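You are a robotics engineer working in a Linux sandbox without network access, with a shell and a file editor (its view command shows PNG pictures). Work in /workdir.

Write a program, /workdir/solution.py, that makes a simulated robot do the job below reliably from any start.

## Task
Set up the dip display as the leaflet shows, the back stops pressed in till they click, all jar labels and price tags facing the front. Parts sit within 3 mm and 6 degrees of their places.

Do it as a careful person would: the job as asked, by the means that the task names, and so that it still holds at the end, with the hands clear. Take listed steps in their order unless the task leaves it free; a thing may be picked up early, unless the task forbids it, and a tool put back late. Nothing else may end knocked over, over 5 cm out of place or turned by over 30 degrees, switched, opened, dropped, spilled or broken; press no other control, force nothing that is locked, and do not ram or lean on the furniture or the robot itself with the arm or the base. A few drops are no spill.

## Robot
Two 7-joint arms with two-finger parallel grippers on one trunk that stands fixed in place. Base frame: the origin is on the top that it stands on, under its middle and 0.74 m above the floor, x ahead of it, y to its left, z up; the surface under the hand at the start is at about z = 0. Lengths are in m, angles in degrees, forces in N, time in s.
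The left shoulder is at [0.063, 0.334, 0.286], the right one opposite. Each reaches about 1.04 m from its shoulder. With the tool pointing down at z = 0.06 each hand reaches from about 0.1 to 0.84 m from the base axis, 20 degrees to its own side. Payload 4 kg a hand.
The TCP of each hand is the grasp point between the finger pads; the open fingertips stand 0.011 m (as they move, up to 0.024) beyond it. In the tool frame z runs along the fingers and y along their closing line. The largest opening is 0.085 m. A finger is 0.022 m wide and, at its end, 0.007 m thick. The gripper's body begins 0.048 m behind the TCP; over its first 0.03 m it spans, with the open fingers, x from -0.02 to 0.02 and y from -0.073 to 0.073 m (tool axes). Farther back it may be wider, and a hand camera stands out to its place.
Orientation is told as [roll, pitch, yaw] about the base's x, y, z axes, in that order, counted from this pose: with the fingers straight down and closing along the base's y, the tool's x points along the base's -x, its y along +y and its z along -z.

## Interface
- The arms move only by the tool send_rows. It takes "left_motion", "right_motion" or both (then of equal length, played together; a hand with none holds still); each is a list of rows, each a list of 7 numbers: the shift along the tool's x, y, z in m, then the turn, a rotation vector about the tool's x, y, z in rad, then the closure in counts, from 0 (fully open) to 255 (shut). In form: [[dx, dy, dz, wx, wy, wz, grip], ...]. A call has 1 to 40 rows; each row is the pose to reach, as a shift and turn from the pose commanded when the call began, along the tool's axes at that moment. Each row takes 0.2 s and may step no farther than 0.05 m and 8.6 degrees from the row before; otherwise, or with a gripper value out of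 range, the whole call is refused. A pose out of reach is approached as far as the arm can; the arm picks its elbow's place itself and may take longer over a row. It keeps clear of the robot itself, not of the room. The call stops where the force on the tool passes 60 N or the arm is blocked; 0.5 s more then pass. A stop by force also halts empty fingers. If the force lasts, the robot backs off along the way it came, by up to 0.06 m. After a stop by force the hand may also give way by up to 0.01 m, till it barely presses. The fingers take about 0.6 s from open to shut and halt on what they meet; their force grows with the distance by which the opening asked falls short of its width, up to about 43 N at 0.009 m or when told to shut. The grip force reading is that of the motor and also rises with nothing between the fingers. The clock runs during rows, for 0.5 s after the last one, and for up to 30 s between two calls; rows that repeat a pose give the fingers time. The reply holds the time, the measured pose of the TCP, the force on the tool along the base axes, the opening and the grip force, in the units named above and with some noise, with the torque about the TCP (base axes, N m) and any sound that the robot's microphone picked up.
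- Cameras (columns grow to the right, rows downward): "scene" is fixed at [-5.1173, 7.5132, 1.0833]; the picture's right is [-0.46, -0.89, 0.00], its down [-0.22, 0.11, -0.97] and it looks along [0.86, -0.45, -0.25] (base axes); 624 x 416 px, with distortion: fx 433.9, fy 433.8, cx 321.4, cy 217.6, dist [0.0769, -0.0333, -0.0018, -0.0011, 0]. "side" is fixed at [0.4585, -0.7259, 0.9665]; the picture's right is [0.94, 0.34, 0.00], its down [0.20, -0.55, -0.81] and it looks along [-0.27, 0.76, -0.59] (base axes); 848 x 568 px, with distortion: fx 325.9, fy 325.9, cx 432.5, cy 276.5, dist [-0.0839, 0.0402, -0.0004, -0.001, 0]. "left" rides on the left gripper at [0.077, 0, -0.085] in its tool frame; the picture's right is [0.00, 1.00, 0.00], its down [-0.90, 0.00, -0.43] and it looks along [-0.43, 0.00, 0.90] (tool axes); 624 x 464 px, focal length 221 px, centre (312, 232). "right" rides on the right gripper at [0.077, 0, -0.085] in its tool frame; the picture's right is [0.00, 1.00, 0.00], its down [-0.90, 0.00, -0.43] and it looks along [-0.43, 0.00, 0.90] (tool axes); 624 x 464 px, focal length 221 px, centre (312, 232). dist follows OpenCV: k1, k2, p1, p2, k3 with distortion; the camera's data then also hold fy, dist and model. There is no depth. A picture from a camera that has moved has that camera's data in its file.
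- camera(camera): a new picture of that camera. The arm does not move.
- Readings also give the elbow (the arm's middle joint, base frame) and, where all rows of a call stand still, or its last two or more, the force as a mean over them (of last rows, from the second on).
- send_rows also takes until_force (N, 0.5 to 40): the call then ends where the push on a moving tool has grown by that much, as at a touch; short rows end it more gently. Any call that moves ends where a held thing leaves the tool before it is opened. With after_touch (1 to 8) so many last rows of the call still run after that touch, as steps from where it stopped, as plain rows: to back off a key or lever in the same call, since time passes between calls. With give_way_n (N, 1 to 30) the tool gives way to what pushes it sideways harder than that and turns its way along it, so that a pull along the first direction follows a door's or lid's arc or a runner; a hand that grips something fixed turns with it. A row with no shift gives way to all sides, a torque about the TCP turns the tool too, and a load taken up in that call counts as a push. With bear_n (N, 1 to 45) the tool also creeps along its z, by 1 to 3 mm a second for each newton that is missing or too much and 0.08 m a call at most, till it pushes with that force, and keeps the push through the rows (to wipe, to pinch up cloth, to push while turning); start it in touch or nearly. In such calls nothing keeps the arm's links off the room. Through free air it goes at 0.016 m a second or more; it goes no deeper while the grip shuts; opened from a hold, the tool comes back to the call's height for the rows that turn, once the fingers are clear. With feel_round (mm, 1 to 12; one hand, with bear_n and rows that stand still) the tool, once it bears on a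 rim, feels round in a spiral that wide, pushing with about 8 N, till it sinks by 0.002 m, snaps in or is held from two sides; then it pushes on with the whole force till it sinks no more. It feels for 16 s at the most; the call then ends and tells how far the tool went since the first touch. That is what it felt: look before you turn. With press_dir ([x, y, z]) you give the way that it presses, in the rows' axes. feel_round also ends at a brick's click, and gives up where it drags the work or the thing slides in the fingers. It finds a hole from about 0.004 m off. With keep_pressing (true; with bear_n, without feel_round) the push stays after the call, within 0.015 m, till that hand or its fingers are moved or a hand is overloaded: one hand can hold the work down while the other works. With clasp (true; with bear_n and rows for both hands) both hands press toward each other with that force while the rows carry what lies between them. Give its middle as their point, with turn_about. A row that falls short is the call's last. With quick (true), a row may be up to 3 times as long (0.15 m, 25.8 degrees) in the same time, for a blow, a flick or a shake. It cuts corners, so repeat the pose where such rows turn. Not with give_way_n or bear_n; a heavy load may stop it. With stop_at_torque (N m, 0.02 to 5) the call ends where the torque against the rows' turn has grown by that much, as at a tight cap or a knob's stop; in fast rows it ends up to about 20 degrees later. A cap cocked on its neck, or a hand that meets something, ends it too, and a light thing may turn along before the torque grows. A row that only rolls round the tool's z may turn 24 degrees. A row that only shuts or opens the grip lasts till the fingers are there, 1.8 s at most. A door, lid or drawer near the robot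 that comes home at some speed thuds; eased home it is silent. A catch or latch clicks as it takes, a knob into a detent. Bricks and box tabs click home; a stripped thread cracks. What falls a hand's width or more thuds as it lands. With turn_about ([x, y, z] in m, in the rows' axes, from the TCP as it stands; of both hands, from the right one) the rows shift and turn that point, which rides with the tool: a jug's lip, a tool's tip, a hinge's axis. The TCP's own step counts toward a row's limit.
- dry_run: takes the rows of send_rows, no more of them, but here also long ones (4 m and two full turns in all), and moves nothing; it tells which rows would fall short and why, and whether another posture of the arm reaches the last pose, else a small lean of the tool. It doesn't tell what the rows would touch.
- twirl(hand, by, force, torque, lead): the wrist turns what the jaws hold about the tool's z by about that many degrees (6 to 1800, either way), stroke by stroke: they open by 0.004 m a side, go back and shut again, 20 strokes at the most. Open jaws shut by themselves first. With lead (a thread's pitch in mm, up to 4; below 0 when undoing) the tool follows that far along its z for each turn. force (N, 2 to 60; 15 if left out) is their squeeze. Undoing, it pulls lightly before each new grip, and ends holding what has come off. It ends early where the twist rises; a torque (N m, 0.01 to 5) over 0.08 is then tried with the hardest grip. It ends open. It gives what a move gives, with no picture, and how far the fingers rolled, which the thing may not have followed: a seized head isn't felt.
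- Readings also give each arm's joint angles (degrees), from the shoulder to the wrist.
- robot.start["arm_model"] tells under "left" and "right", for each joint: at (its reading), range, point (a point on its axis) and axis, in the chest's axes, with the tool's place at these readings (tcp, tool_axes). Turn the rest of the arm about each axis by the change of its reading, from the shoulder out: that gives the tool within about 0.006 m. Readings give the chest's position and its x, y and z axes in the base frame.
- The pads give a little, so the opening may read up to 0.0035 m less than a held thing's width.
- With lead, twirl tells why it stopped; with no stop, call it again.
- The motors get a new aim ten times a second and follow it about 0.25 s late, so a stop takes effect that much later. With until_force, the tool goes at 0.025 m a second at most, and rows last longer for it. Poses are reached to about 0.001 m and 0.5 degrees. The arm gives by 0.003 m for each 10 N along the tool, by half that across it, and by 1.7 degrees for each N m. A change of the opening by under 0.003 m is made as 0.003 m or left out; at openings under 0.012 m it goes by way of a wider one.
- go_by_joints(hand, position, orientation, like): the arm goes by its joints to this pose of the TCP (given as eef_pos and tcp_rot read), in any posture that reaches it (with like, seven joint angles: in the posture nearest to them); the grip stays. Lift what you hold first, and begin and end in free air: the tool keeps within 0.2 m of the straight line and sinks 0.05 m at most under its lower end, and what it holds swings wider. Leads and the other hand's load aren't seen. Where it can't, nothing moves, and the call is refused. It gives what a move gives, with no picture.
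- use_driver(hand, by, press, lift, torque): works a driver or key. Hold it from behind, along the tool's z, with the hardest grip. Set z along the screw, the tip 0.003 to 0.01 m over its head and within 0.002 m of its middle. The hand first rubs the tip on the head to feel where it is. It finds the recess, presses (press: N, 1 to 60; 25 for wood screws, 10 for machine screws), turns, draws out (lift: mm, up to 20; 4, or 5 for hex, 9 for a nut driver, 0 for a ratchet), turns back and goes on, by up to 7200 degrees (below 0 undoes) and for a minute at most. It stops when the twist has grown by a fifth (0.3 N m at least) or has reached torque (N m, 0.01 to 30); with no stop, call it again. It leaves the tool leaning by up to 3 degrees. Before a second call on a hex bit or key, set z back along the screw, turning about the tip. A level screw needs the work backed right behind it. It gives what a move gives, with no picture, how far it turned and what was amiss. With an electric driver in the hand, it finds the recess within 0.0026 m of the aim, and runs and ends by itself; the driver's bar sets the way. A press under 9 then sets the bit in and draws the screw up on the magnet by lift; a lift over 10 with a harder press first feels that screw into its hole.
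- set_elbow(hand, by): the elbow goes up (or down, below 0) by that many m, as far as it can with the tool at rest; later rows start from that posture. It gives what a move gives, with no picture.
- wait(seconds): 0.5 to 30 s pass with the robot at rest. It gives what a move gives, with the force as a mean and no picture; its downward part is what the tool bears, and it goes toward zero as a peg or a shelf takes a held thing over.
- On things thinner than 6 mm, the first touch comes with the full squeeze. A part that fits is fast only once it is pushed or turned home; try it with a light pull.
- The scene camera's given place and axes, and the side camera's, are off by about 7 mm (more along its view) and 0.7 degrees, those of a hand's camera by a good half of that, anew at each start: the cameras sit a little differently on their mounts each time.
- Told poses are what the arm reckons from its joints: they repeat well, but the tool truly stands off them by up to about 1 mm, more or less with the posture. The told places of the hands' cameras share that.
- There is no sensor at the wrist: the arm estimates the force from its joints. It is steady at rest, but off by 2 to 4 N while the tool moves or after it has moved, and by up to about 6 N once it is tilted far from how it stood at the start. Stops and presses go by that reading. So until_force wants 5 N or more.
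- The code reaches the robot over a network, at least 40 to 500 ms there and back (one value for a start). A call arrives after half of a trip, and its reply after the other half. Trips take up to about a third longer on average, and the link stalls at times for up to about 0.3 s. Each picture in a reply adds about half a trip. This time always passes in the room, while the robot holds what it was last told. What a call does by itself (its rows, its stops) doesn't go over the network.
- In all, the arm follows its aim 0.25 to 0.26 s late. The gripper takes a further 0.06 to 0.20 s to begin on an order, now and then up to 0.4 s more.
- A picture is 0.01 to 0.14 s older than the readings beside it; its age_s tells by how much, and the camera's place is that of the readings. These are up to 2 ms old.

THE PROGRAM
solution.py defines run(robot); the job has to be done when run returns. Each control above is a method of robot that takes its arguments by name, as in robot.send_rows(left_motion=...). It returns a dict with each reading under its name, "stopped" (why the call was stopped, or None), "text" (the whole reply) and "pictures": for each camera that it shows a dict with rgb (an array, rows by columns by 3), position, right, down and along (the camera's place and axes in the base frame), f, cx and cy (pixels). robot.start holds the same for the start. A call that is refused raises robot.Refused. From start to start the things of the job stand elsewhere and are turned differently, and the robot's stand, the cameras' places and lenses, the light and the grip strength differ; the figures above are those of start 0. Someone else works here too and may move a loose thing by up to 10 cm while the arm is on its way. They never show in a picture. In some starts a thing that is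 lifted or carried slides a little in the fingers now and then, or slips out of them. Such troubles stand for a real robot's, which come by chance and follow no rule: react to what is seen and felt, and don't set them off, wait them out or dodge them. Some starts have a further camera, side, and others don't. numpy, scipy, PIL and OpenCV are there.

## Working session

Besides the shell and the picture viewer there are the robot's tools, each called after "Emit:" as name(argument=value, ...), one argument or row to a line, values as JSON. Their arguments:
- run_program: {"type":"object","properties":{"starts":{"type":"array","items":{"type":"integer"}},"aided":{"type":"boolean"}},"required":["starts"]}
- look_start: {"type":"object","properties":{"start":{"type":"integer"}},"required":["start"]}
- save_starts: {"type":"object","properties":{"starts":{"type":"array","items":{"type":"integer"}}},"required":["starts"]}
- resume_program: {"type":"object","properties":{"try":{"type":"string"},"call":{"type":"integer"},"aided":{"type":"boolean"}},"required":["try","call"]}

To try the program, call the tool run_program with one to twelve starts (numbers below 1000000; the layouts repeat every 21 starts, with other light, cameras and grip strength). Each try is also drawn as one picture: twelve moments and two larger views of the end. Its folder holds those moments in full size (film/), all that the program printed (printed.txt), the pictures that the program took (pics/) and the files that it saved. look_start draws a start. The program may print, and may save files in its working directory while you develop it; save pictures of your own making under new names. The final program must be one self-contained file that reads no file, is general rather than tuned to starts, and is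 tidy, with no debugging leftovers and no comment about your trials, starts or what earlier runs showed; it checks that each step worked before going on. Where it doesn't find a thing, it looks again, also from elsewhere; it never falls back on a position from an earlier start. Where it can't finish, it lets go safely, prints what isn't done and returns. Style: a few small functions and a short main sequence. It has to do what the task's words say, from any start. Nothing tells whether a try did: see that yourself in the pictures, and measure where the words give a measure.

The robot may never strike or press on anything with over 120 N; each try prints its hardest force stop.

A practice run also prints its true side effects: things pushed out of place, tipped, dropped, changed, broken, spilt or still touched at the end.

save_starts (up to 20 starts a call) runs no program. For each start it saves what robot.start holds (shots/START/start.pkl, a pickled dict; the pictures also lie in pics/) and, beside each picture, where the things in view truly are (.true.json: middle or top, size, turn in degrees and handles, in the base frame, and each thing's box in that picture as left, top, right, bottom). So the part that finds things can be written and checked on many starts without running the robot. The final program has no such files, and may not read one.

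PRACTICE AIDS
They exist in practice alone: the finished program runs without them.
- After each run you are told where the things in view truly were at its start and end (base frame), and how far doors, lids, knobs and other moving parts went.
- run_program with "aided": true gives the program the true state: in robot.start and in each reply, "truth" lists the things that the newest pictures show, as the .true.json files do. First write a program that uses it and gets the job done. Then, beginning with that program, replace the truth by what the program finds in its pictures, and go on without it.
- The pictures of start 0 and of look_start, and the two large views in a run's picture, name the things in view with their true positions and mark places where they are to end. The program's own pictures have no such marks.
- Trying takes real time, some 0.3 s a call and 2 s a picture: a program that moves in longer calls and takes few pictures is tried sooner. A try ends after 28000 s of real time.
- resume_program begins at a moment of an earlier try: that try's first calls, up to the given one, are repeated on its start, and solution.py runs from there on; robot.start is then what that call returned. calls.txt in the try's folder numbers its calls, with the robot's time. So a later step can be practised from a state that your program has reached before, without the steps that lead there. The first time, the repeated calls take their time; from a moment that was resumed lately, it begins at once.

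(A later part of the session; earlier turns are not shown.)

```bash
cd /workdir; cat src/c_see.py; cat mk.py tail_log.py tail_drop.py lg.sh ed.py dev.py tools.py
```

```text
# ---------------------------------------------------------------- pictures

CELL = 0.004
LABEL = 80  # a jar's label reaches this many degrees to either side of its front
ROUND = np.array([heading(a) for a in range(360)])


def features(rgb):
    """Log colours in which hue counts for more than brightness."""
    logs = np.log(np.maximum(rgb, 0) + 20)
    return logs - 0.55 * logs.mean(-1, keepdims=True)


class View:
    """One picture of a hand's camera. `blockers` are the robot's parts as they stood then."""

    def __init__(self, picture, arm, blockers):
        axes = np.stack([picture['right'], picture['down'], picture['along']], 1)
        self.told = pose(picture['position'], Rotation.from_matrix(axes).as_matrix())
        self.arm, self.blockers = arm, blockers
        self.f, self.centre = picture['f'], np.array([picture['cx'], picture['cy']]) - 0.5
        self.rgb = cv2.GaussianBlur(picture['rgb'].astype(np.float32), (0, 0), 0.6)
        self.size = np.array(self.rgb.shape[1::-1])

    @property
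    def pose(self):
        return self.told @ self.arm.mount

    def pixels(self, points):
        local = apply(inv(self.pose), points)
        return local[..., :2] / np.maximum(local[..., 2:], 1e-4) * self.f + self.centre

    def rays(self, pixels):
        flat = (pixels - self.centre) / self.f
        return unit(np.c_[flat, np.ones(len(flat))] @ self.pose[:3, :3].T)

    def inside(self, pixels, rim=3):
        return ((pixels > rim) & (pixels < self.size - 1 - rim)).all(-1)

    def colours(self, pixels):
        """The white-balanced colours at a grid of pixels."""
        grid = pixels.astype(np.float32)
        return self.arm.gain * cv2.remap(self.rgb, grid[..., 0], grid[..., 1], cv2.INTER_CUBIC,
                                         borderMode=cv2.BORDER_REPLICATE)

    def render(self, bodies, cell):
        """The height and the tint of the bodies or the robot, in cells of so many pixels."""
        grid = np.stack(np.meshgrid(*((np.arange(n // cell) + 0.5) * cell - 0.5 for n in self.size)), -1)
        rays = self.rays(grid.reshape(-1, 2))
        depth, _, tints = Scene(bodies + self.blockers).cast(self.pose[:3, 3], rays)
        return (self.pose[2, 3] + depth * rays[:, 2]).reshape(grid.shape[:2]), tints.reshape(*grid.shape[:2], 3)

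    def unblocked(self):
        return cv2.erode(np.isinf(self.render([], 8)[0]).astype(np.uint8), np.ones((2, 2))) > 0

    def shows(self, pixels):
        """Which pixels lie in the picture and are not hidden by the robot."""
        cells = np.clip(pixels, 0, self.size - 1).astype(int) // 8
        return self.inside(pixels) & self.unblocked[cells[..., 1], cells[..., 0]]


def grid_over(low, high, step):
    xs, ys = (np.arange(a, b + step / 2, step) for a, b in zip(low, high))
    return np.stack(np.meshgrid(xs, ys, [0.], indexing='ij'), -1)[:, :, 0]


def white_balance(arm, views):
    """Scale the camera's colours so that the bare table between the arms has its known tint."""
    pixels = [v.pixels(grid_over((0.1, -0.3), (0.4, 0.3), 0.01)) for v in views]
    seen = np.vstack([v.colours(p)[v.shows(p)] for v, p in zip(views, pixels)])
    logs = features(seen)
    crowd = (np.linalg.norm(logs[:, None] - logs[::10], axis=2) < 0.04).sum(1)
    arm.gain = arm.gain * TINTS['table'] / np.median(seen[np.linalg.norm(logs - logs[crowd.argmax()], axis=1) < 0.08], 0)


def layers(bodies):
    """Bodies seen from straight above: the height, colour features and places of each patch of one colour."""
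    scene = Scene(bodies)
    places = grid_over(scene.low.min(0)[:2] - 0.01, scene.high.max(0)[:2] + 0.01, 0.001).reshape(-1, 3)
    rays = unit(places - Z * 100)
    depth, _, tints = Scene(bodies + [Body('table', pose())]).cast(Z * 100, rays)
    keys = np.c_[((100 + depth * rays[:, 2]) / 0.005).round(), (tints / 25).round()]
    out = []
    for key in np.unique(keys[np.isfinite(keys).all(1)], axis=0):
        own = (keys == key).all(1)
        if own.sum() > 80:
            out.append((key[0] * 0.005, features(tints[own].mean(0)), places[own]))
    return out


def search(views, bodies, low, high, yaws):
    """Slide and turn bodies over a region; the (match, pose) of the best places, the best first."""
    grid, patches, maps = grid_over(low, high, CELL), layers(bodies), {}
    for height in {p[0] for p in patches}:
        maps[height] = np.zeros((*grid.shape[:2], 5), np.float32)
        for view in views:
            pixels, sight = view.pixels(grid + Z * height), view.pose[:3, 3] - grid
            logs, weight = features(view.colours(pixels)), view.shows(pixels) * unit(sight)[..., 2] ** 4
            maps[height] += weight[..., None] * np.dstack([logs, (logs ** 2).sum(-1), np.ones(grid.shape[:2])])
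    reach = int(max(np.linalg.norm(p[2], axis=1).max() for p in patches) / CELL) + 1
    bins = (np.arange(-reach, reach + 2) - 0.5) * CELL
    shares = np.array([len(p[2]) ** 0.5 for p in patches])
    tints, matches = np.array([p[1] for p in patches]), []
    for yaw in yaws:
        kernels = [np.histogram2d(*apply(pose(turn=Z * yaw), p[2])[:, :2].T, (bins, bins))[0] / len(p[2]) for p in patches]
        sums = np.array([share / shares.sum() * cv2.filter2D(maps[p[0]], -1, k, borderType=cv2.BORDER_CONSTANT)
                         for p, k, share in zip(patches, kernels, shares)])
        count = sums[..., 4].sum(0).clip(0.01)
        sums /= count[..., None]
        seen, wanted = sums[..., :3].sum(0), np.tensordot(sums[..., 4], tints, (0, 0))
        together = np.einsum('lxyc,lc->xy', sums[..., :3], tints) - (seen * wanted).sum(-1)
        spread = (sums[..., 3].sum(0) + np.tensordot(sums[..., 4], (tints ** 2).sum(1), (0, 0))
                  - (seen ** 2).sum(-1) - (wanted ** 2).sum(-1))
        trust = (count - 0.01) / (count + 0.04)
        matches.append(2 * together / (spread.clip(1e-3) + ((seen - wanted) ** 2).sum(-1)) * trust)
    best, turn = np.max(matches, 0), np.argmax(matches, 0)
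    peaks = np.argwhere((best == maximum_filter(best, 11)) & (best > 0.1))
    return sorted(((best[i, j], pose(grid[i, j], Z * yaws[turn[i, j]])) for i, j in peaks), key=lambda p: -p[0])[:40]


class Edges:
    """The edges that some bodies should show in a view, and where the picture has them."""

    def __init__(self, view, bodies, others, reach):
        scene, eye = Scene(bodies + others + view.blockers), view.pose[:3, 3]
        rows = []
        for i, (solid, body) in enumerate(zip(scene.solids, scene.owners)):
            if solid.crisp and body in bodies:
                planes = scene.planes[i][solid.faces]
                front = planes[..., :3] @ eye + planes[..., 3] > 0
                sharp = (planes[:, 0, :3] * planes[:, 1, :3]).sum(1) < 0.8
                keep = front.any(1) & (sharp | ~front.all(1))
                rows.append(np.c_[apply(body.pose, solid.points), solid.along @ body.pose[:3, :3].T,
                                  np.full(len(keep), i)][keep])
        rows = np.vstack(rows)
        rows = rows[view.inside(view.pixels(rows[:, :3]), 5)]
        sight = rows[:, :3] - eye
        rows = rows[scene.cast(eye, unit(sight), rows[:, 6].astype(int))[0] > np.linalg.norm(sight, axis=1) - MM]
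        pixels = view.pixels(rows[:, :3])
        across = unit((view.pixels(rows[:, :3] + rows[:, 3:6] * 1e-4) - pixels) @ [[0, 1], [-1, 0]] + 1e-12)
        sides = [scene.cast(eye, view.rays(pixels + s * across))[2] for s in (-1, 1, -3.5, 3.5)]
        step = sides[1] - sides[0]
        keep = (np.linalg.norm(step, axis=1) > 35) & np.isfinite(sides[2] + sides[3]).all(1)
        self.view, self.points, self.across, self.expected = view, rows[keep, :3], across[keep], keep.sum()
        self.found, self.strong = pixels[keep], np.zeros(self.expected, bool)
        if self.expected:
            self.trace(step[keep], reach)

    def trace(self, step, reach):
        """Look across each edge for the expected step in colour, the nearer the better."""
        offsets = np.arange(-reach - 1, reach + 1.01, 0.5)
        colours = self.view.colours(self.found[:, None] + offsets[:, None] * self.across[:, None])
        slope = colours[:, 2:] - colours[:, :-2]
        rise = (slope * unit(step)[:, None]).sum(-1)
        rise -= 0.5 * np.linalg.norm(slope - rise[..., None] * unit(step)[:, None], axis=-1)
        peaked = (rise[:, 1:-1] >= rise[:, :-2]) & (rise[:, 1:-1] >= rise[:, 2:])
        size = np.linalg.norm(step, axis=1)
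        worth = peaked * np.minimum(rise[:, 1:-1], 0.4 * size[:, None]) * (1 - 0.5 * (offsets[2:-2] / reach) ** 2)
        k, i = worth.argmax(1) + 1, np.arange(len(step))
        before, top, after = rise[i, k - 1], rise[i, k], rise[i, k + 1]
        offset = offsets[k + 1] + 0.25 * (before - after) / np.minimum(before - 2 * top + after, -1e-6)
        self.strong = worth.max(1) > np.maximum(0.06 * size, 3)
        self.found = self.found + (self.strong * offset)[:, None] * self.across

    def misses(self, change=np.eye(4)):
        return ((self.view.pixels(apply(change, self.points)) - self.found) * self.across).sum(1)[self.strong]


def match(views, bodies, others):
    """The share of the bodies' edges that the views show in their places, and how many there should be."""
    edges = [Edges(v, bodies, others, 2) for v in views]
    expected = sum(e.expected for e in edges)
    return sum((np.abs(e.misses()) < 1).sum() for e in edges) / max(expected, 1), expected


def clarity(view, bodies, others):
    """How much of some bodies a view shows, and how near."""
    return match([view], bodies, others)[1] / np.linalg.norm(view.pose[:3, 3] - bodies[0].pose[:3, 3]) ** 2


def colour_of(views, body, others):
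    """Which of the lanes' colours the top of a jar or a tag has."""
    top, scene, hue = apply(body.pose, Z * (body.solids[0].corners[:, 2].max() - 0.002)), Scene(others), np.zeros(3)
    for view in views:
        sight, pixel = top - view.pose[:3, 3], view.pixels(top[None, None])
        if view.shows(pixel) and scene.cast(view.pose[:3, 3], unit(sight)[None])[0] > np.linalg.norm(sight):
            hue += np.log(view.colours(pixel)[0, 0].clip(1)) / (sight @ sight)
    return max(LANES, key=lambda c: unit(np.log(TINTS[c]) - np.log(TINTS[c]).mean()) @ hue)


def solve(misses, so_far, spread):
    """The change that makes the misses least, outliers aside, while the whole change keeps to its prior spread."""
    def residuals(x):
        miss = misses(x * spread)
        return np.r_[np.sign(miss) * np.sqrt(np.log1p(miss ** 2)), so_far / spread + x]

    return spread * least_squares(residuals, np.zeros(len(spread)), max_nfev=12, xtol=1e-3, ftol=1e-3).x


def spreads(shift, turn):
    """Six prior spreads from mm and degrees, each one number or three."""
    return np.r_[np.ones(3) * shift * MM, np.radians(np.ones(3) * turn)] + 1e-7


def fit(views, bodies, others, spread, reaches=(5, 3, 2), axes=None):
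    """Move bodies as one till their edges lie on those of the views. `spread` counts along `axes`."""
    axes = pose(bodies[0].pose[:3, 3]) if axes is None else axes
    total = np.zeros(6)
    for reach in reaches:
        edges = [Edges(v, bodies, others, reach) for v in views]

        def change(six):
            return axes @ untwist(total + six) @ inv(untwist(total)) @ inv(axes)

        six = solve(lambda x: np.concatenate([e.misses(change(x)) for e in edges]) / (0.25 * reach), total, spread)
        for body in bodies:
            body.pose = change(six) @ body.pose
        total += six
    return match(views, bodies, others)


def hues(rgb):
    """The hue in degrees, which neither shade nor gloss changes, and the saturation."""
    hsv = cv2.cvtColor(np.float32(rgb).reshape(1, -1, 3), cv2.COLOR_RGB2HSV).reshape(np.shape(rgb))
    return hsv[..., 0], hsv[..., 1]


def stray_patch(view, part, things):
    """A map of a view: 1 on the largest patch of a part's hues that lies on a bare top, -1 on the rest of those tops."""
    def unlike(colours):
        hue, saturation = hues(colours)
        wanted = hues([s.tint for s in part.solids[:1 + (part.kind == 'jar')]])[0]
        coloured = saturation > np.where(np.abs(hue - 35) < 22, 0.33, 0.2)  # shadows on the table are brownish
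        return np.where(coloured, np.abs((hue[..., None] - wanted + 180) % 360 - 180).min(-1), 60)

    heights, tints = view.render(things, 2)
    contrast = cv2.erode(unlike(np.nan_to_num(tints)) * (np.abs(heights) < 0.021), np.ones((3, 3)))
    contrast = cv2.resize(contrast, None, fx=2, fy=2, interpolation=cv2.INTER_NEAREST).clip(0, 50)
    stray = (unlike(view.rgb * view.arm.gain) < contrast / 2).astype(np.uint8)
    stray = cv2.morphologyEx(stray, cv2.MORPH_OPEN, np.ones((2, 2)))
    patches = cv2.connectedComponents(cv2.dilate(stray, np.ones((9, 9))))[1] * stray
    out = np.where(contrast > 5, -1, 0).astype(np.float32)
    if stray.any():
        largest = patches == np.bincount(patches[stray > 0]).argmax()
        cv2.fillConvexPoly(out, cv2.convexHull(cv2.findNonZero(largest.astype(np.uint8))), 1)
    return out


def patch_middle(views, maps, low, high):
    """The point in a region on which the views' patches best agree, or None."""
    heights = np.arange(0.005, 0.07, 0.005)
    grid, votes = np.vstack([grid_over(low, high, CELL) + Z * z for z in heights]), 0
    for view, patch in zip(views, maps):
        pixels = view.pixels(grid).astype(np.float32)
        votes = votes + cv2.remap(cv2.GaussianBlur(patch.clip(0), (0, 0), 12), pixels[..., 0], pixels[..., 1], cv2.INTER_LINEAR)
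    best = (votes * (1 - np.abs(grid[..., 2] - 0.03))).argmax()
    return grid.reshape(-1, 3)[best] if votes.max() > 0.05 else None


def cover(views, maps, part):
    """The sum of the views' maps within the outline of a part."""
    corners, total = apply(part.pose, np.vstack([s.corners for s in part.solids])), 0
    for view, patch in zip(views, maps):
        hull = cv2.convexHull((view.pixels(corners).clip(0, view.size - 1) * 8).round().astype(np.int32))
        left, top, wide, high = cv2.boundingRect(hull // 8)
        window = patch[top:top + high, left:left + wide]
        total += (window * cv2.fillConvexPoly(np.zeros_like(window), hull - np.int32([left, top]) * 8, 1, shift=3)).sum()
    return total


def outlines(views, maps, part, middle):
    """Copies of a part near a point, from each way that it can rest, placed so that their outlines fit the maps."""
    for rest, yaws in itertools.product(part.rests(), (range(0, 180, 15), range(180, 360, 15))):
        lying = part.at(rest)
        rough = max((lying.moved(middle - lying.middle, Z * yaw) for yaw in yaws), key=lambda t: cover(views, maps, t))
        x = minimize(lambda x: -cover(views, maps, rough.moved(x[:3] * MM, 2 * x[3:])), np.zeros(6), method='Nelder-Mead',
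                     options=dict(initial_simplex=np.eye(7, 6) * 8, maxfev=200, xatol=0.3, fatol=10)).x
        yield rough.moved(x[:3] * MM, 2 * x[3:])


def fit_resting(views, part, others):
    """Fit a part to the views, as level unless they show it leaning; its share of edges, and their count."""
< truncated lines 286-397 >
... if not T: return None
    t=min(T,key=lambda t:np.linalg.norm(t['centre']-c)); off=90; m=180 if b.kind in TWO_FACED else 360
    return np.round((t['centre']-c)*1000,1),round((t['yaw']+off-yaw_of(b.pose)+m/2)%m-m/2,1),t['tilt']
_look=Room.look
def _look2(room,arm):
    v=_look(room,arm); v.n=_S.n; who=sys._getframe(1).f_code.co_name
    pickle.dump(dict(n=_S.n,who=who,arm=arm.name,pose=arm.pose,gap=arm.gap,mount=arm.mount,gain=arm.gain,told=v.told,f=v.f,centre=v.centre,truth=_S.truth,
        held=room.things.index(arm.held) if arm.held else None,blockers=[(b.kind,b.pose) for b in v.blockers],other_gap=room.other(arm).gap,
        things=[(b.kind,b.colour,b.pose,room.things.index(b.holder) if b.holder else None,SEATS['base'].index(b.seat) if b.seat else None) for b in room.things]),_L); _L.flush()
    out=[]
    if _S.truth:
        for b in room.things:
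            d=_versus(b) if b.kind in _NAMES else None
            if d and (b is arm.held or b is _S.part or 3<np.linalg.norm(d[0])<50 and b.kind=='jar'): out.append(f'{b}{"*" if b is arm.held else ""} true-est {d[0]} yaw {d[1]} tilt {d[2]}')
    print(' '*_depth[0]+f'look #{_S.n} {arm.name} ({who})','; '.join(out))
    return v
Room.look=_look2
def run(robot):
    global _S,_T,_L
    out=sys.stdout; sys.stdout=open('log.txt','w',buffering=1); _T=open('texts.txt','w',buffering=1); _L=open('looks.pkl','wb'); _S=_Spy(robot); _S.part=None
    np.set_printoptions(suppress=True,linewidth=200)
    G=globals()
    def remember(name,i):
        f=G[name]
        def g(*a,**k): _S.part=a[i]; return f(*a,**k)
        G[name]=g
    remember('pick',2); remember('face',1)
    for n in _ENTER:
        if n in G: _trace(G,n)
        elif hasattr(Room,n): _trace(Room,n)
        elif hasattr(Arm,n): _trace(Arm,n)
    for n in _EXIT:
        if n in G: _trace(G,n,False)
        elif hasattr(Room,n): _trace(Room,n,False)
    try: _run(_S)
    except Exception: traceback.print_exc(file=sys.stdout); print('CRASH',file=out)
    print('END t=%.0f cpu=%.0f calls=%d'%(_S.t,time.process_time(),_S.n))
    sys.stdout.flush(); print(''.join(l for l in open('log.txt') if l.startswith(('Stopped','END','Mishap'))).replace('Mishap: ','')[:420],file=out); sys.stdout=out
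_ENTER='fill pick put swing survey press refind set_aside check'.split()
_EXIT='discover resting calibrate next_move align face inspect check_label insert'.split()
STEPS[:] = [STEPS[3], STEPS[5]]
_pick0=pick; _dropped=set(); _rng=np.random.default_rng()
def pick(room,arm,part,grasp):
    _pick0(room,arm,part,grasp)
    if str(part) in _dropped or part.colour=='green' and part.kind=='jar': return
    _dropped.add(str(part))
    a=_rng.uniform(0,360); sc=room.scene(part); load=arm.load(0.085)
    arm.move(shifted(arm.pose,Z*0.03))
    if part.kind=='jar':
        room.go(arm,shifted(arm.pose,room.free_spots(part)[0]+Z*0.11-part.middle))
        opts=[pose(arm.pose[:3,3]-Z*0.07,pose(turn=heading(a+d)*t)[:3,:3]@arm.pose[:3,:3]) for t in (60,50) for d in range(0,360,30)]
    else:
        opts=[pose(arm.pose[:3,3]+heading(a)*0.01,pose(turn=heading(a+d)*35)[:3,:3]@arm.pose[:3,:3]) for d in range(0,360,30)]
    hand=bare_hand(80)
    arm.move(next((p for p in opts if arm.strain(p)<1 and sc.clearance(hand,p,0.02)>0.005 and arm.can_follow(line(arm.pose,p))),arm.pose))
    print('INJECT drop',part)
    arm.held=None; arm.fingers(arm.width+0.02)
    raise Lost(part,'was dropped on purpose')
_refind0=Room.refind
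def _refind1(room,thing):
    _refind0(room,thing); print('   FOUND',_fmt(room.things[-1]),_versus(room.things[-1]))
Room.refind=_refind1
#!/bin/bash
# lg.sh run from-regex [lines]: compact log
awk "/$2/{f=1} f" runs/$1*/log.txt | grep -v "^ *= align\|= inspect\|set_elbow" | sed 's/  */ /g; s/send_rows //; s/stopped in row [0-9]* ([a-z]* hand): //' | cut -c1-${4:-190} | head -${3:-40}
def sub(f,*pairs):
    s=open(f).read()
    for a,b in zip(pairs[::2],pairs[1::2]):
        assert a in s,(f,a); s=s.replace(a,b)
    open(f,'w').write(s)
def cut(f,a,b,new):
    s=open(f).read(); i=s.index(a); j=s.index(b,i+1) if b else len(s); open(f,'w').write(s[:i]+new+s[j:])
import glob, pickle, types, json, sys
from tools import mont, truth, ld
SRC=''.join(open(f).read() for f in sorted(glob.glob('/workdir/src/[a-y]_*.py')))
import os
if open('/workdir/built.py').read()!=SRC:
    open(f'/workdir/b{os.getpid()}.tmp','w').write(SRC); os.replace(f'/workdir/b{os.getpid()}.tmp','/workdir/built.py')
from built import *
TOOL_DOWN=np.diag([-1.,1,-1])
class FakeHand:
    def __init__(s,mount=None): s.mount=np.eye(4) if mount is None else mount
    def set(s,P,gap): s.pose=P; s.gap=gap; return s
    def body(s): return Body('hand',s.pose,solids=gripper(round(s.gap/MM)))
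def oldview(f,hand):
    d=ld(f); return View(d['pic'],hand.set(pose(d['p'],d['R']),d['gap']))
def true_world(s):
    T=truth(s); g=lambda n:[t for t in T if n in t['name']]
    W=[Body('table',pose([*BASES[s%21],0]))]
    def P(t): return pose([*t['centre'][:2],t['foot_top_z'][0]],Z*(t['yaw']+90))
    f=g('front fence')[0]; rack=pose([*f['centre'][:2],0],Z*f['yaw'])@pose([0,-0.072,0]); W.append(Body('rack',rack))
    W+=[Body('divider',rack@pose([0,y*MM,0.008])) for y in (-72,-36,0,36)]+[Body('fence',rack@pose([0,0.072,0.006],Z*90))]
    f=g('flag')[0]; board=pose([*f['centre'][:2],0],Z*f['yaw'])@pose([-0.030,0.115,0]); W.append(Body('board',board))
    W+=[Body('stop',board@pose([0.03,y*MM,0.006])) for y in (85,10,-65)]
    W+=[Body('tag',board@pose([-0.035,y*MM,0.005]),c) for y,c in zip((85,10,-65),('red','yellow','green'))]
    W+=[Body('flag',board@pose([0.03,-0.115,0.005],Z*90))]
    W+=[Body('jar',P(t),t['name'].split()[0]) for t in g('jar')]
    W.append(Body('base',pose([*BASES[s%21],0])))
    return W
BASES={0:(.29,.1),7:(.29,-.1),12:(.29,-.2),15:(.29,-.2)}
BASES.update({s:(.29,.2) for s in (2,3,4,6,8,9,11,17,19)}); BASES.update({s:(.24,.25) for s in (5,13,16)}); BASES.update({s:(.24,-.25) for s in (1,10,14,18)})
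def overlay(v,bodies,scale=2,gamma=0.6):
    sc=Scene(bodies+[v.hand_body]); im=np.clip((v.rgb[...,::-1].clip(0,255)/255)**gamma*270,0,255).astype('u1'); im=cv2.resize(im,None,fx=scale,fy=scale,interpolation=cv2.INTER_CUBIC)
    eye=v.pose[:3,3]
    for i,(s,b) in enumerate(zip(sc.solids,sc.owners)):
        if b.kind=='table': continue
        P=apply(b.pose,s.points); front=(sc.planes[i][:,:3]@eye+sc.planes[i][:,3]>0)[s.faces]
        n=sc.planes[i][:,:3][s.faces]; sharp=(n[:,0]*n[:,1]).sum(1)<0.9
        P=P[front.any(1)&(sharp|~front.all(1))]
        if not len(P): continue
        d,_,_=sc.cast(eye,unit(P-eye),np.full(len(P),i)); P=P[d>np.linalg.norm(P-eye,axis=1)-0.001]
        for u in v.pixels(P):
            if v.inside(u,0): cv2.circle(im,tuple((((u+0.5)*scale-0.5)*16).round().astype(int)),14,(255,0,255) if b.kind!='hand' else (0,255,0),-1,cv2.LINE_AA,4)
    return im
LANES=dict(red=68,yellow=0,green=-68)
def goals(W):
    g=lambda k,c=None:[b for b in W if b.kind==k and (c is None or b.colour==c)]
    B=g('base')[0].pose; at=lambda x,y,z:B@pose(np.array([x,y,z])*MM)
    out=[(b,at(0,y,8)) for b,y in zip(g('divider'),(-102,-34,34,102))]
    out+=[(b,at(47,y,10)) for b,y in zip(g('stop'),(68,0,-68))]+[(g('fence')[0],at(-87,0,6))]
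    for k,x in enumerate((1.5,-55.5)): out+=[(g('jar',c)[k],at(x,y,20)) for c,y in LANES.items()]
    out+=[(g('tag',c)[0],at(-114,y,4)) for c,y in LANES.items()]+[(g('flag')[0],at(80,0,5))]
    return out
def arms_of(s):
    R=types.SimpleNamespace(start=ld(f'/workdir/shots/{s}/start.pkl')); return [Arm(R,n) for n in ('left','right')]
def fixed(W,arms):
    B=[b for b in W if b.kind=='base'][0]
    return [Body('backdrop',B.pose),Body('trunk',pose())]+[Body('column',pose(a.shoulder)) for a in arms]
class FakeRoom:
    def __init__(s,k):
        s.things=true_world(k); s.arms=arms_of(k); f=fixed(s.things,s.arms); s.things.append(f[0]); s.frame=f[1:]; s.banned=set()
        s.homes={'stop':[b.pose for b in s.things if b.kind=='stop']}; s.G=[(b.kind,b.colour,g) for b,g in goals(s.things)]
    def goals(s): return s.G
    def scene(s,part=None): return Scene([b for b in s.things+s.frame if b is not part])
def rack_parts(): return [Body('rack',pose())]+[Body('divider',pose([0,y*MM,0.008])) for y in (-72,-36,0,36)]+[Body('fence',pose([0,0.072,0.006],Z*90))]
def board_parts(): return [Body('board',pose())]+[Body('stop',pose([0.03,y*MM,0.006])) for y in (85,10,-65)]+[Body('tag',pose([-0.035,y*MM,0.005]),c) for y,c in zip((85,10,-65),('red','yellow','green'))]+[Body('flag',pose([0.03,-0.115,0.005],Z*90))]
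def load_survey(f):
    k,V=ld(f); arms=arms_of(k); A={a.name:a for a in arms}; fr=[Body('trunk',pose())]+[Body('column',pose(a.shoulder)) for a in arms]; out=[]
    for d in V:
        v=View(d['pic'],A[d['arm']],fr+[Body('hand',d['pose'],solids=gripper(round(d['gap']/MM)))]); v.tag=d['tag']; out.append(v)
    return k,arms,out
def err(a,b):
    t=twist(inv(a)@b); return np.r_[t[:3]*1000,np.degrees(t[3:])].round(1)
def show(v,bodies,others,scale=2,reach=2):
    im=np.clip((v.rgb[...,::-1].clip(0,255)/255)**0.8*265,0,255).astype('u1'); im=cv2.resize(im,None,fx=scale,fy=scale,interpolation=cv2.INTER_CUBIC)
    e=Edges(v,bodies,others,reach); U=v.pixels(e.points); m=np.abs(((U-e.found)*e.across).sum(1))
    for u,s,d in zip(U,e.strong,m): cv2.circle(im,tuple((((u+0.5)*scale-0.5)*16).round().astype(int)),int(7*scale),(0,255,0) if s and d<1 else (255,0,255) if s else (0,0,255),-1,cv2.LINE_AA,4)
    return im
def looks(run):
    run=run if run.startswith('runs') else glob.glob(f'/workdir/runs/{run}*')[0]; out={}; f=open(run+'/looks.pkl','rb')
    F=sorted((x for x in glob.glob(run+'/pics/*.png') if '/000_' not in x),key=lambda x:int(x.split('/')[-1].split('_')[0]))
    while True:
        try: d=pickle.load(f); d['run']=run; d['file']=F[len(out)] if F else None; out[d['n']]=d
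        except Exception: return out
def restore(d):
    "-> view, things, held"
    rgb=cv2.imread(d['file'])[...,::-1]; T=d['told']
    pic=dict(rgb=rgb,position=T[:3,3],right=T[:3,0],down=T[:3,1],along=T[:3,2],f=d['f'],cx=d['centre'][0]+.5,cy=d['centre'][1]+.5)
    gaps=iter((d['gap'],d['other_gap']))
    B=[Body(k,p,solids=gripper(round(next(gaps)/MM)) if k=='hand' else None) for k,p in d['blockers']]
    v=View(pic,types.SimpleNamespace(mount=d['mount'],gain=d['gain'],pose=d['pose'],name=d['arm']),B)
    W=[Body(k,p,c) for k,c,p,_,_ in d['things']]; W[0].pose=W[1].pose
    for b,(_,_,_,h,s) in zip(W,d['things']): b.holder=None if h is None else W[h]; b.seat=None if s is None or isinstance(s,bool) else SEATS['base'][s]
    return v,W,(None if d['held'] is None else W[d['held']])
def wire(v,bodies,W,scale=3,gamma=0.55,box=None):
    sc=Scene(W+v.blockers); im=np.clip((v.rgb[...,::-1].clip(0,255)/255)**gamma*270,0,255).astype('u1'); im=cv2.resize(im,None,fx=scale,fy=scale,interpolation=cv2.INTER_CUBIC)
    eye=v.pose[:3,3]
    for i,(s,b) in enumerate(zip(sc.solids,sc.owners)):
        if b not in bodies: continue
        P=apply(b.pose,s.points); front=(sc.planes[i][:,:3]@eye+sc.planes[i][:,3]>0)[s.faces]
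        n=sc.planes[i][:,:3][s.faces]; sharp=(n[:,0]*n[:,1]).sum(1)<0.9
        P=P[front.any(1)&(sharp|~front.all(1))]
        if not len(P): continue
        d,_,_=sc.cast(eye,unit(P-eye),np.full(len(P),i)); P=P[d>np.linalg.norm(P-eye,axis=1)-0.001]
        for u in v.pixels(P):
            if v.inside(u,0): cv2.circle(im,tuple((((u+0.5)*scale-0.5)*16).round().astype(int)),18,(255,0,255),-1,cv2.LINE_AA,4)
    return im if box is None else im[box[1]*scale:box[3]*scale,box[0]*scale:box[2]*scale]
def survey_views(run):
    "views of the survey with freshly calibrated mounts, the world after the survey, true jars"
    L=looks(run); ns=list(L)
    sv=[n for n in ns if L[n]['who'] in ('sweep','peek') and any(k=='unknown' for k,*_ in L[n]['things'])]
    after=[n for n in ns if n>sv[-1]]; _,W,_=restore(L[after[0]]); V=[]
    A={a:types.SimpleNamespace(mount=np.eye(4),gain=[L[n]['gain'] for n in ns if L[n]['arm']==a][-1],name=a) for a in ('left','right')}
    for n in sv:
        v,w,_=restore(L[n]); v.arm=A[L[n]['arm']]; v.n=n; v.who=L[n]['who']; V.append(v)
        if v.who=='peek' and not hasattr(A['left'],'base'): A['left'].base=[b for b in w if b.kind=='base'][0]
    base=A['left'].base
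    m=calibrate(list(A.values()),V[:16],base,[Body('table',base.pose),Body('trunk',pose())]); print(np.round(m,2),*[err(np.eye(4),A[a].mount) for a in A],err(np.eye(4),base.pose))
    T={tuple(t['centre']):t for n in sv for t in L[n]['truth']}
    return V,W,list(T.values())
import json, glob, pickle, numpy as np, cv2
def truth(s):
    out=[]
    for f in glob.glob(f'/workdir/shots/{s}/pics/*.true.json'):
        for t in json.load(open(f))['things']:
            if not any(t['name']==u['name'] and t['centre']==u['centre'] for u in out): out.append(t)
    return sorted(out,key=lambda t:(t['name'],t['centre'][1]))
def mont(files,out,cols=2,scale=1.0,rot=False,crop=None):
    ims=[]
    for f in files:
        a=cv2.imread(f) if isinstance(f,str) else f
        if crop: a=a[crop[1]:crop[3],crop[0]:crop[2]]
        if rot: a=a[::-1,::-1]
        a=cv2.resize(a,None,fx=scale,fy=scale,interpolation=cv2.INTER_CUBIC if scale>1 else cv2.INTER_AREA)
        ims.append(a)
    h=max(a.shape[0] for a in ims); w=max(a.shape[1] for a in ims)
    ims=[np.pad(a,((0,h-a.shape[0]),(0,w-a.shape[1]),(0,0))) for a in ims]
    while len(ims)%cols: ims.append(np.zeros_like(ims[0]))
    cv2.imwrite(out,np.vstack([np.hstack(ims[i:i+cols]) for i in range(0,len(ims),cols)]))
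def ray(p,uv): 
    return p['along']+p['right']*(uv[0]-p['cx'])/p['f']+p['down']*(uv[1]-p['cy'])/p['f']
def back(p,uv,z):
    d=ray(p,uv); return p['position']+d*(z-p['position'][2])/d[2]
def tri(obs):
    A=np.zeros((3,3)); b=np.zeros(3)
    for p,uv in obs:
        d=ray(p,uv); d/=np.linalg.norm(d); M=np.eye(3)-np.outer(d,d); A+=M; b+=M@p['position']
    return np.linalg.solve(A,b)
def ld(f): return pickle.load(open(f,'rb'))
np.set_printoptions(precision=4,suppress=True,linewidth=200)
def proj(p,P):
    q=np.asarray(P)-p['position']; z=q@p['along']
    return np.stack([q@p['right']/z*p['f']+p['cx'],q@p['down']/z*p['f']+p['cy']],-1)
def rectify(p,c,half,res,z,yaw=0):
    X,Y=np.meshgrid(np.arange(half[0],-half[0],-res),np.arange(half[1],-half[1],-res),indexing='ij')
    cs,sn=np.cos(np.radians(yaw)),np.sin(np.radians(yaw))
    uv=proj(p,np.stack([c[0]+cs*X-sn*Y,c[1]+sn*X+cs*Y,0*X+z],-1)).astype('f4')
    return cv2.remap(p['rgb'],uv[...,0],uv[...,1],cv2.INTER_CUBIC)[...,::-1].copy()
def grid(im,half,res,step=0.01):
    for k in np.arange(-round(half[0]/step),round(half[0]/step)+1):
        v=int(round((half[0]-k*step)/res)); cv2.line(im,(0,v),(8 if k%5 else 20,v),(0,255,255),1)
    for k in np.arange(-round(half[1]/step),round(half[1]/step)+1):
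        u=int(round((half[1]-k*step)/res)); cv2.line(im,(u,0),(u,8 if k%5 else 20),(0,255,255),1)
    return im
```

```bash
cd /workdir; sed -n 283,345p src/c_see.py; cat mk.py; sed -n 1,62p tail_log.py | cut -c1-260
```

```text
def fit_resting(views, part, others):
    """Fit a part to the views, as level unless they show it leaning; its share of edges, and their count."""
    fit(views, [part], others, spreads(3, 8), (7, 4, 2), pose(part.middle))
    up = part.pose[2, :3]
    part.pose = part.moved(0, np.degrees(np.cross(part.pose[:3, :3] @ unit(up * (np.abs(up) > 0.14)), Z))).pose
    return fit(views, [part], others, spreads(2, (0, 0, 2)), (3, 2), pose(part.middle))


def calibrate(arms, views, base, others):
    """Find how each camera sits on its hand, and the base's place with that, from views of the base."""
    spread = np.r_[spreads(4, 0.5), spreads(4, 0.5), spreads((5, 5, 0), (0, 0, 2))]
    for reach in (9, 6, 4, 3, 2, 2):
        edges = [Edges(v, [base], others, reach) for v in views]
        mounts, place = np.concatenate([twist(arm.mount) for arm in arms]), base.pose

        def misses(x):
            for arm, six in zip(arms, (mounts + x[:12]).reshape(2, 6)):
                arm.mount = untwist(six)
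            base.pose = place @ untwist(x[12:])
            return np.concatenate([e.misses(base.pose @ inv(place)) for e in edges]) / (0.25 * reach)

        misses(solve(misses, np.r_[mounts, np.zeros(6)], spread))
    return min(match([v for v in views if v.arm is arm], [base], others)[0] for arm in arms)


def legibility(eye, jar, things, some=np.s_[:]):
    """Points on a jar's wall, by height and degree; how squarely an eye faces each, and how well it sees it."""
    wall = ROUND * 0.027 + np.arange(18, 44, 2)[:, None, None] * MM * Z
    points, normals = apply(jar.pose, wall[some]), unit(wall[some] * [1, 1, 0]) @ jar.pose[:3, :3].T
    far = np.linalg.norm(eye - points, axis=2)
    facing = ((eye - points) * normals).sum(-1) / far
    weight = ((facing - 0.33) / 0.3).clip(0, 1) * (0.25 / far) ** 2
    weight[weight > 0] *= things.cast(eye, unit(points - eye)[weight > 0])[0] > far[weight > 0]
    return points, facing, weight


def label_profile(view, jar, others):
    """For each degree round a jar: how pale a view shows it and how sharply that changes, each with its weight."""
    points, facing, weight = legibility(view.pose[:3, 3], jar, Scene(others))
    free = (weight > 0) & view.shows(view.pixels(points))
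    weight *= cv2.erode(np.tile(free, 3).astype(np.uint8), np.ones((3, 7)))[:, 360:720]
    blue = np.log(view.colours(view.pixels(points))[..., 2].clip(0) + 20) + facing  # glass is paler at a slant
    pale = np.sort(blue * (weight > 0), 0)[-2]
    weight = weight.mean(0) * ((weight > 0).sum(0) > 2)
    step = sum(np.roll(pale, -k) - np.roll(pale, k) for k in (3, 4)) / 2
    both = np.minimum(np.roll(weight, 4), np.roll(weight, -4))
    return np.array([((pale - 5.3) / 0.3).clip(-1, 1) * weight, weight, step * both, both, 0 * both])


def read_label(jar):
    """Turn a jar's pose to its label as seen so far; the odds of each turn, in degrees, that may remain."""
    pale, weight, step, both, belief = jar.label
    covered = np.abs((np.arange(360) - np.arange(360)[:, None]) % 360 - 180) < LABEL
    score = belief + 0.4 * covered @ (pale / (weight + 0.3))
    for side in (-1, 1):
        score += 25 * np.roll((np.minimum(-side * step, 0.9 * both) - 0.25 * both) / (both + 0.15), 180 - side * LABEL)
    turn = score.argmax()
    jar.pose, jar.label = jar.pose @ pose(turn=Z * turn), np.roll(jar.label, -turn, 1)
    odds = np.roll(np.exp(score - score.max()), -turn)
    return odds / odds.sum()
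# usage: mk.py tail.py  -> solution.py = sources + tail
import sys,glob
src=''.join(open(f).read() for f in sorted(glob.glob('/workdir/src/[a-y]_*.py')))
open('/workdir/solution.py','w').write(src+''.join('\n\n'+open(f).read() for f in sys.argv[1:]))
import sys, time, pickle, traceback, re
_run=run
class _Spy:
    def __init__(s,r): s.r=r; s.start=r.start; s.Refused=r.Refused; s.n=0; s.t=0; s.truth=[]; s.note=''
    def __getattr__(s,name):
        f=getattr(s.r,name)
        def call(**k):
            try: r=f(**k)
            except s.r.Refused as e: print('      !! refused',name,e); raise
            s.n+=1; s.t=r.get('t',s.t); s.last=r
            if 'truth' in r: s.truth=r['truth']
            _T.write(f'--- {s.n} {name} {[(a,len(b) if isinstance(b,list) else b) for a,b in k.items()]}\n{r["text"]}\n')
            h='left' if 'left_motion' in k or k.get('hand')=='left' else 'right'
            snd=[l for l in r['text'].split('\n') if re.search('sound|heard|click|thud',l,re.I)]
            if name=='dry_run':
                if 'fall short' in r['text']: print(f'      #{s.n} dry',r['text'][:130].replace('\n',' | '))
            elif name!='camera' and (r.get('stopped') or snd or 'until_force' in k or 'feel_round' in k or name!='send_rows' or abs(r[h+'_ft_force'][2])>9):
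                print(f'      #{s.n} t={s.t:.0f}',name,h,k.get('until_force',k.get('by','feel' if 'feel_round' in k else '')),np.round(np.array(r[h+'_eef_pos'])*1000,1),'F',r[h+'_ft_force'],'gap',r[h+'_finger_gap'],re.sub('the force on the tool changed.*','tou
            return r
        return call
def _fmt(v):
    if isinstance(v,Move): return ' '.join(map(_fmt,v))
    if isinstance(v,Arm): return v.name
    if isinstance(v,Grasp): return 'grasp(w%d %s lean%.0f)'%(v.width*1000,np.round(v.pose[:3,3]*1000),angle(v.pose[:3,2],-Z))
    if isinstance(v,Body): return '%s@%s/%.0f%s'%(v,np.round(v.pose[:3,3]*1000,1),yaw_of(v.pose),'' if v.pose[2,2]>0.999 else ' up%s'%v.pose[2,:3].round(2))
    if isinstance(v,np.ndarray) and v.shape==(3,): return str(np.round(v*1000,1))
    if isinstance(v,np.ndarray) and v.shape==(4,4): return '%s/%.1f'%(np.round(v[:3,3]*1000,1),yaw_of(v))
    if isinstance(v,(list,tuple)): return '['+' '.join(map(_fmt,v[:1] if v and isinstance(v[0],(Body,View)) else v[:5]))+']'
    if isinstance(v,(float,np.floating)): return '%.3g'%v
    if isinstance(v,(Room,View)) or callable(v): return ''
    return str(v)
_depth=[0]
def _trace(owner,name,enter=True):
    f=owner[name] if isinstance(owner,dict) else getattr(owner,name)
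    def g(*a,**k):
        pre=' '*_depth[0]; c=time.process_time(); txt=' '.join(filter(None,map(_fmt,a)))
        if enter: print(f'{pre}> {name} #{_S.n} t={_S.t:.0f}',txt)
        _depth[0]+=1
        try: r=f(*a,**k)
        except Trouble as e: print(f'{pre}!! {name}: {type(e).__name__} {e}'); raise
        finally: _depth[0]-=1
        if r is not None or not enter: print(f'{pre}= {name}',txt if not enter else '','->',_fmt(r),'(%.1fs)'%(time.process_time()-c))
        return r
    if isinstance(owner,dict): owner[name]=g
    else: setattr(owner,name,g)
_NAMES=dict(divider='divider',stop='stop',fence='fence',jar='jar',tag='price tag',flag='flag')
def _versus(b):
    c=(lambda S:apply(b.pose,(S.low.min(0)+S.high.max(0))/2))(Scene([b.at(pose())]))
    T=[t for t in _S.truth if _NAMES.get(b.kind,'?') in t['name'] and (b.colour or '') in t['name']]
    if not T: return None
    t=min(T,key=lambda t:np.linalg.norm(t['centre']-c)); off=90; m=180 if b.kind in TWO_FACED else 360
    return np.round((t['centre']-c)*1000,1),round((t['yaw']+off-yaw_of(b.pose)+m/2)%m-m/2,1),t['tilt']
_look=Room.look
def _look2(room,arm):
    v=_look(room,arm); v.n=_S.n; who=sys._getframe(1).f_code.co_name
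    pickle.dump(dict(n=_S.n,who=who,arm=arm.name,pose=arm.pose,gap=arm.gap,mount=arm.mount,gain=arm.gain,told=v.told,f=v.f,centre=v.centre,truth=_S.truth,
        held=room.things.index(arm.held) if arm.held else None,blockers=[(b.kind,b.pose) for b in v.blockers],other_gap=room.other(arm).gap,
        things=[(b.kind,b.colour,b.pose,room.things.index(b.holder) if b.holder else None,SEATS['base'].index(b.seat) if b.seat else None) for b in room.things]),_L); _L.flush()
    out=[]
    if _S.truth:
        for b in room.things:
            d=_versus(b) if b.kind in _NAMES else None
```

View /workdir/start0/pics/000_side.png

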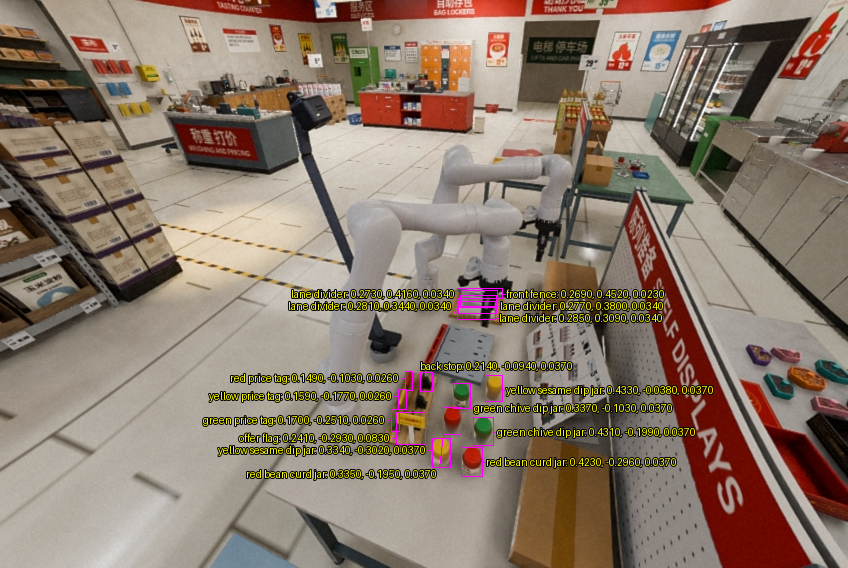

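```bash
cd /workdir; ls runs | tail -30 | tr '\n' ' '; echo; grep -h -i "out of reach\|blocked\|fell short\|falls short" runs/*/texts.txt | grep -v "^rows\|would" | sed 's/[0-9.]\+/N/g' | sort | uniq -c | sort -rn | head -20 | cut -c1-330
```

```text
016_start22 016_start23 016_start28 017_start21 017_start22 017_start24 017_start25 017_start27 017_start28 018_start22 018_start26 018_start45 019_start22 020_start22 020_start26 021_start45 022_start22 022_start26 023_start22 023_start26 024_start44 024_start49 025_start44 025_start49 026_start64 026_start70 026_start73 026_start75 026_start77 026_start78 
      1 right hand out of reach, approached as far as the arm can: row N
      1 left hand out of reach, approached as far as the arm can: row N (row N: joint N at its end (N is at the shoulder); short by N m and N degrees)
```

```bash
cd /workdir; ./lg.sh 026_start70 'does not go home' 40 230
```

```text
 !! press: Trouble the stop does not go home
!! fill: Trouble the stop does not go home
Mishap: the stop does not go home
> fill #292 t=404 stop@[ 47. -68. 8.]/0
 = next_move stop@[ 336.9 -168.7 10.5]/-0 [ 336.9 -168.7 7.3]/-0.1 -> 0.318 stop@[ 336.9 -168.7 10.5]/-0 right grasp(w12 [ 4. 0. 50.] lean10) [ 336.9 -168.7 7.3]/-0.1 (0.1s)
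 > pick #292 t=404 right stop@[ 336.9 -168.7 10.5]/-0 grasp(w12 [ 4. 0. 50.] lean10)
 #298 t=410 right 12 [ 348.3 -169. 105.1] F [1.0, 1.9, 1.9] gap 0.022 
 look #299 right (pick) stop true-est [ -87.6 -182.3 -4.5] yaw -3.9 tilt 0; yellow jar true-est [ 0.2 -3.4 0. ] yaw 24.7 tilt 0
 #301 t=413 right 10 [ 340.2 -168.1 60.5] F [1.7, 0.1, 2.4] gap 0.022 
 #306 t=418 right [ 340.4 -169. 86.3] F [0.0, 0.8, 0.0] gap 0.0119 ['heard: pop']
 > put #306 t=418 right [ 336.9 -168.7 7.3]/-0.1
 #310 t=424 right 12 [ 342.3 -169.2 104.9] F [1.6, -0.2, 1.0] gap 0.0119 
 look #311 right (put) stop* true-est [ -89.7 -181.9 -48.9] yaw -3.7 tilt 0; yellow jar true-est [ 0.2 -3.4 0. ] yaw 24.7 tilt 0
 #316 t=430 right 12 [ 340.3 -168.7 61.8] F [-0.6, 0.7, 2.7] gap 0.0119 touch 
 = insert right [ 340.5 -168.9 57.7]/-0.1 0 -> None (0.0s)
 > press #318 t=433 stop@[ 337.2 -168.8 7.7]/-0
 #324 t=438 right 12 [ 337.3 -169.1 116.1] F [0.5, 1.2, 1.6] gap 0.0 
 look #325 right (press) stop true-est [ -87.9 -182.1 -1.7] yaw -3.9 tilt 0; yellow jar true-est [ 0.2 -3.4 0. ] yaw 24.7 tilt 0
 #329 t=443 right 10 [ 338.2 -168.6 89.1] F [1.4, -0.2, 1.9] gap 0.0 touch 
 #330 t=444 right [ 338.4 -168.3 88.9] F [-0.2, -1.0, 13.6] gap 0.0 
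 #331 t=445 right [ 338.2 -168.6 87.8] F [-3.1, -0.9, 25.3] gap 0.0 ['heard: snap']
> fill #334 t=447 stop@[47. 0. 8.]/0
 = next_move stop@[ 249.8 -350.9 5.5]/-4 [ 337. -100.4 7.4]/-0.0 -> 2.07 stop@[ 249.8 -350.9 5.5]/-4 right grasp(w12 [ 4. 0. 50.] lean10) [ 337. -100.4 7.4]/-0.0 (0.1s)
 = next_move stop@[ 239.6 -500.5 5.3]/-4 [ 337. -100.4 7.4]/-0.0 -> 6.51 stop@[ 239.6 -500.5 5.3]/-4 right grasp(w3 [-14. 19. 76.] lean10) [ 337. -100.4 7.4]/-0.0 (0.5s)
 > pick #334 t=447 right stop@[ 249.8 -350.9 5.5]/-4 grasp(w12 [ 4. 0. 50.] lean10)
 #340 t=455 right 12 [ 261.3 -351.9 100.6] F [0.8, -0.3, 1.2] gap 0.022 
 look #341 right (pick) stop true-est [-0.6 -0.1 0.5] yaw -0.1 tilt 0; yellow jar true-est [ 0.2 -3.4 0. ] yaw 24.7 tilt 0
 #343 t=458 right 10 [ 253.9 -351.4 56.2] F [0.0, -0.9, 0.4] gap 0.022 
 > put #348 t=463 right [ 337. -100.4 7.4]/-0.0
 #352 t=471 right 12 [ 342.9 -101.7 106.3] F [-0.6, 0.8, 2.1] gap 0.0119 
 look #353 right (put) stop* true-est [-0.4 -0.4 0.4] yaw -0.2 tilt 0; yellow jar true-est [ 0.2 -3.4 0. ] yaw 24.7 tilt 0
 #358 t=477 right 12 [ 341.1 -100.3 58.5] F [2.5, 0.6, -0.8] gap 0.0119 touch ['heard: snap']
 = insert right [ 339.9 -100.6 58. ]/-0.1 5.55e-17 -> None (0.0s)
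> fill #360 t=480 stop@[47. 68. 8.]/0
 = next_move stop@[ 239.5 -500.2 5.2]/-4 [336.7 -32.4 7.5]/-0.1 -> 6.53 stop@[ 239.5 -500.2 5.2]/-4 right grasp(w3 [-14. 19. 76.] lean10) [336.7 -32.4 7.5]/-0.1 (0.6s)
 > pick #360 t=480 right stop@[ 239.5 -500.2 5.2]/-4 grasp(w3 [-14. 19. 76.] lean10)
 look #366 right (pick) stop true-est [ 97.7 332.3 2.8] yaw 4.1 tilt 0; yellow jar true-est [ 0.2 -3.4 0. ] yaw 24.7 tilt 0
 #368 t=490 right 10 [ 225.3 -480.6 81.8] F [0.8, 0.2, 2.4] gap 0.0148 
 > put #373 t=496 right [336.7 -32.4 7.5]/-0.1
 #377 t=507 right 12 [322.3 -15.5 131.2] F [0.5, 0.8, 1.8] gap 0.004 
```

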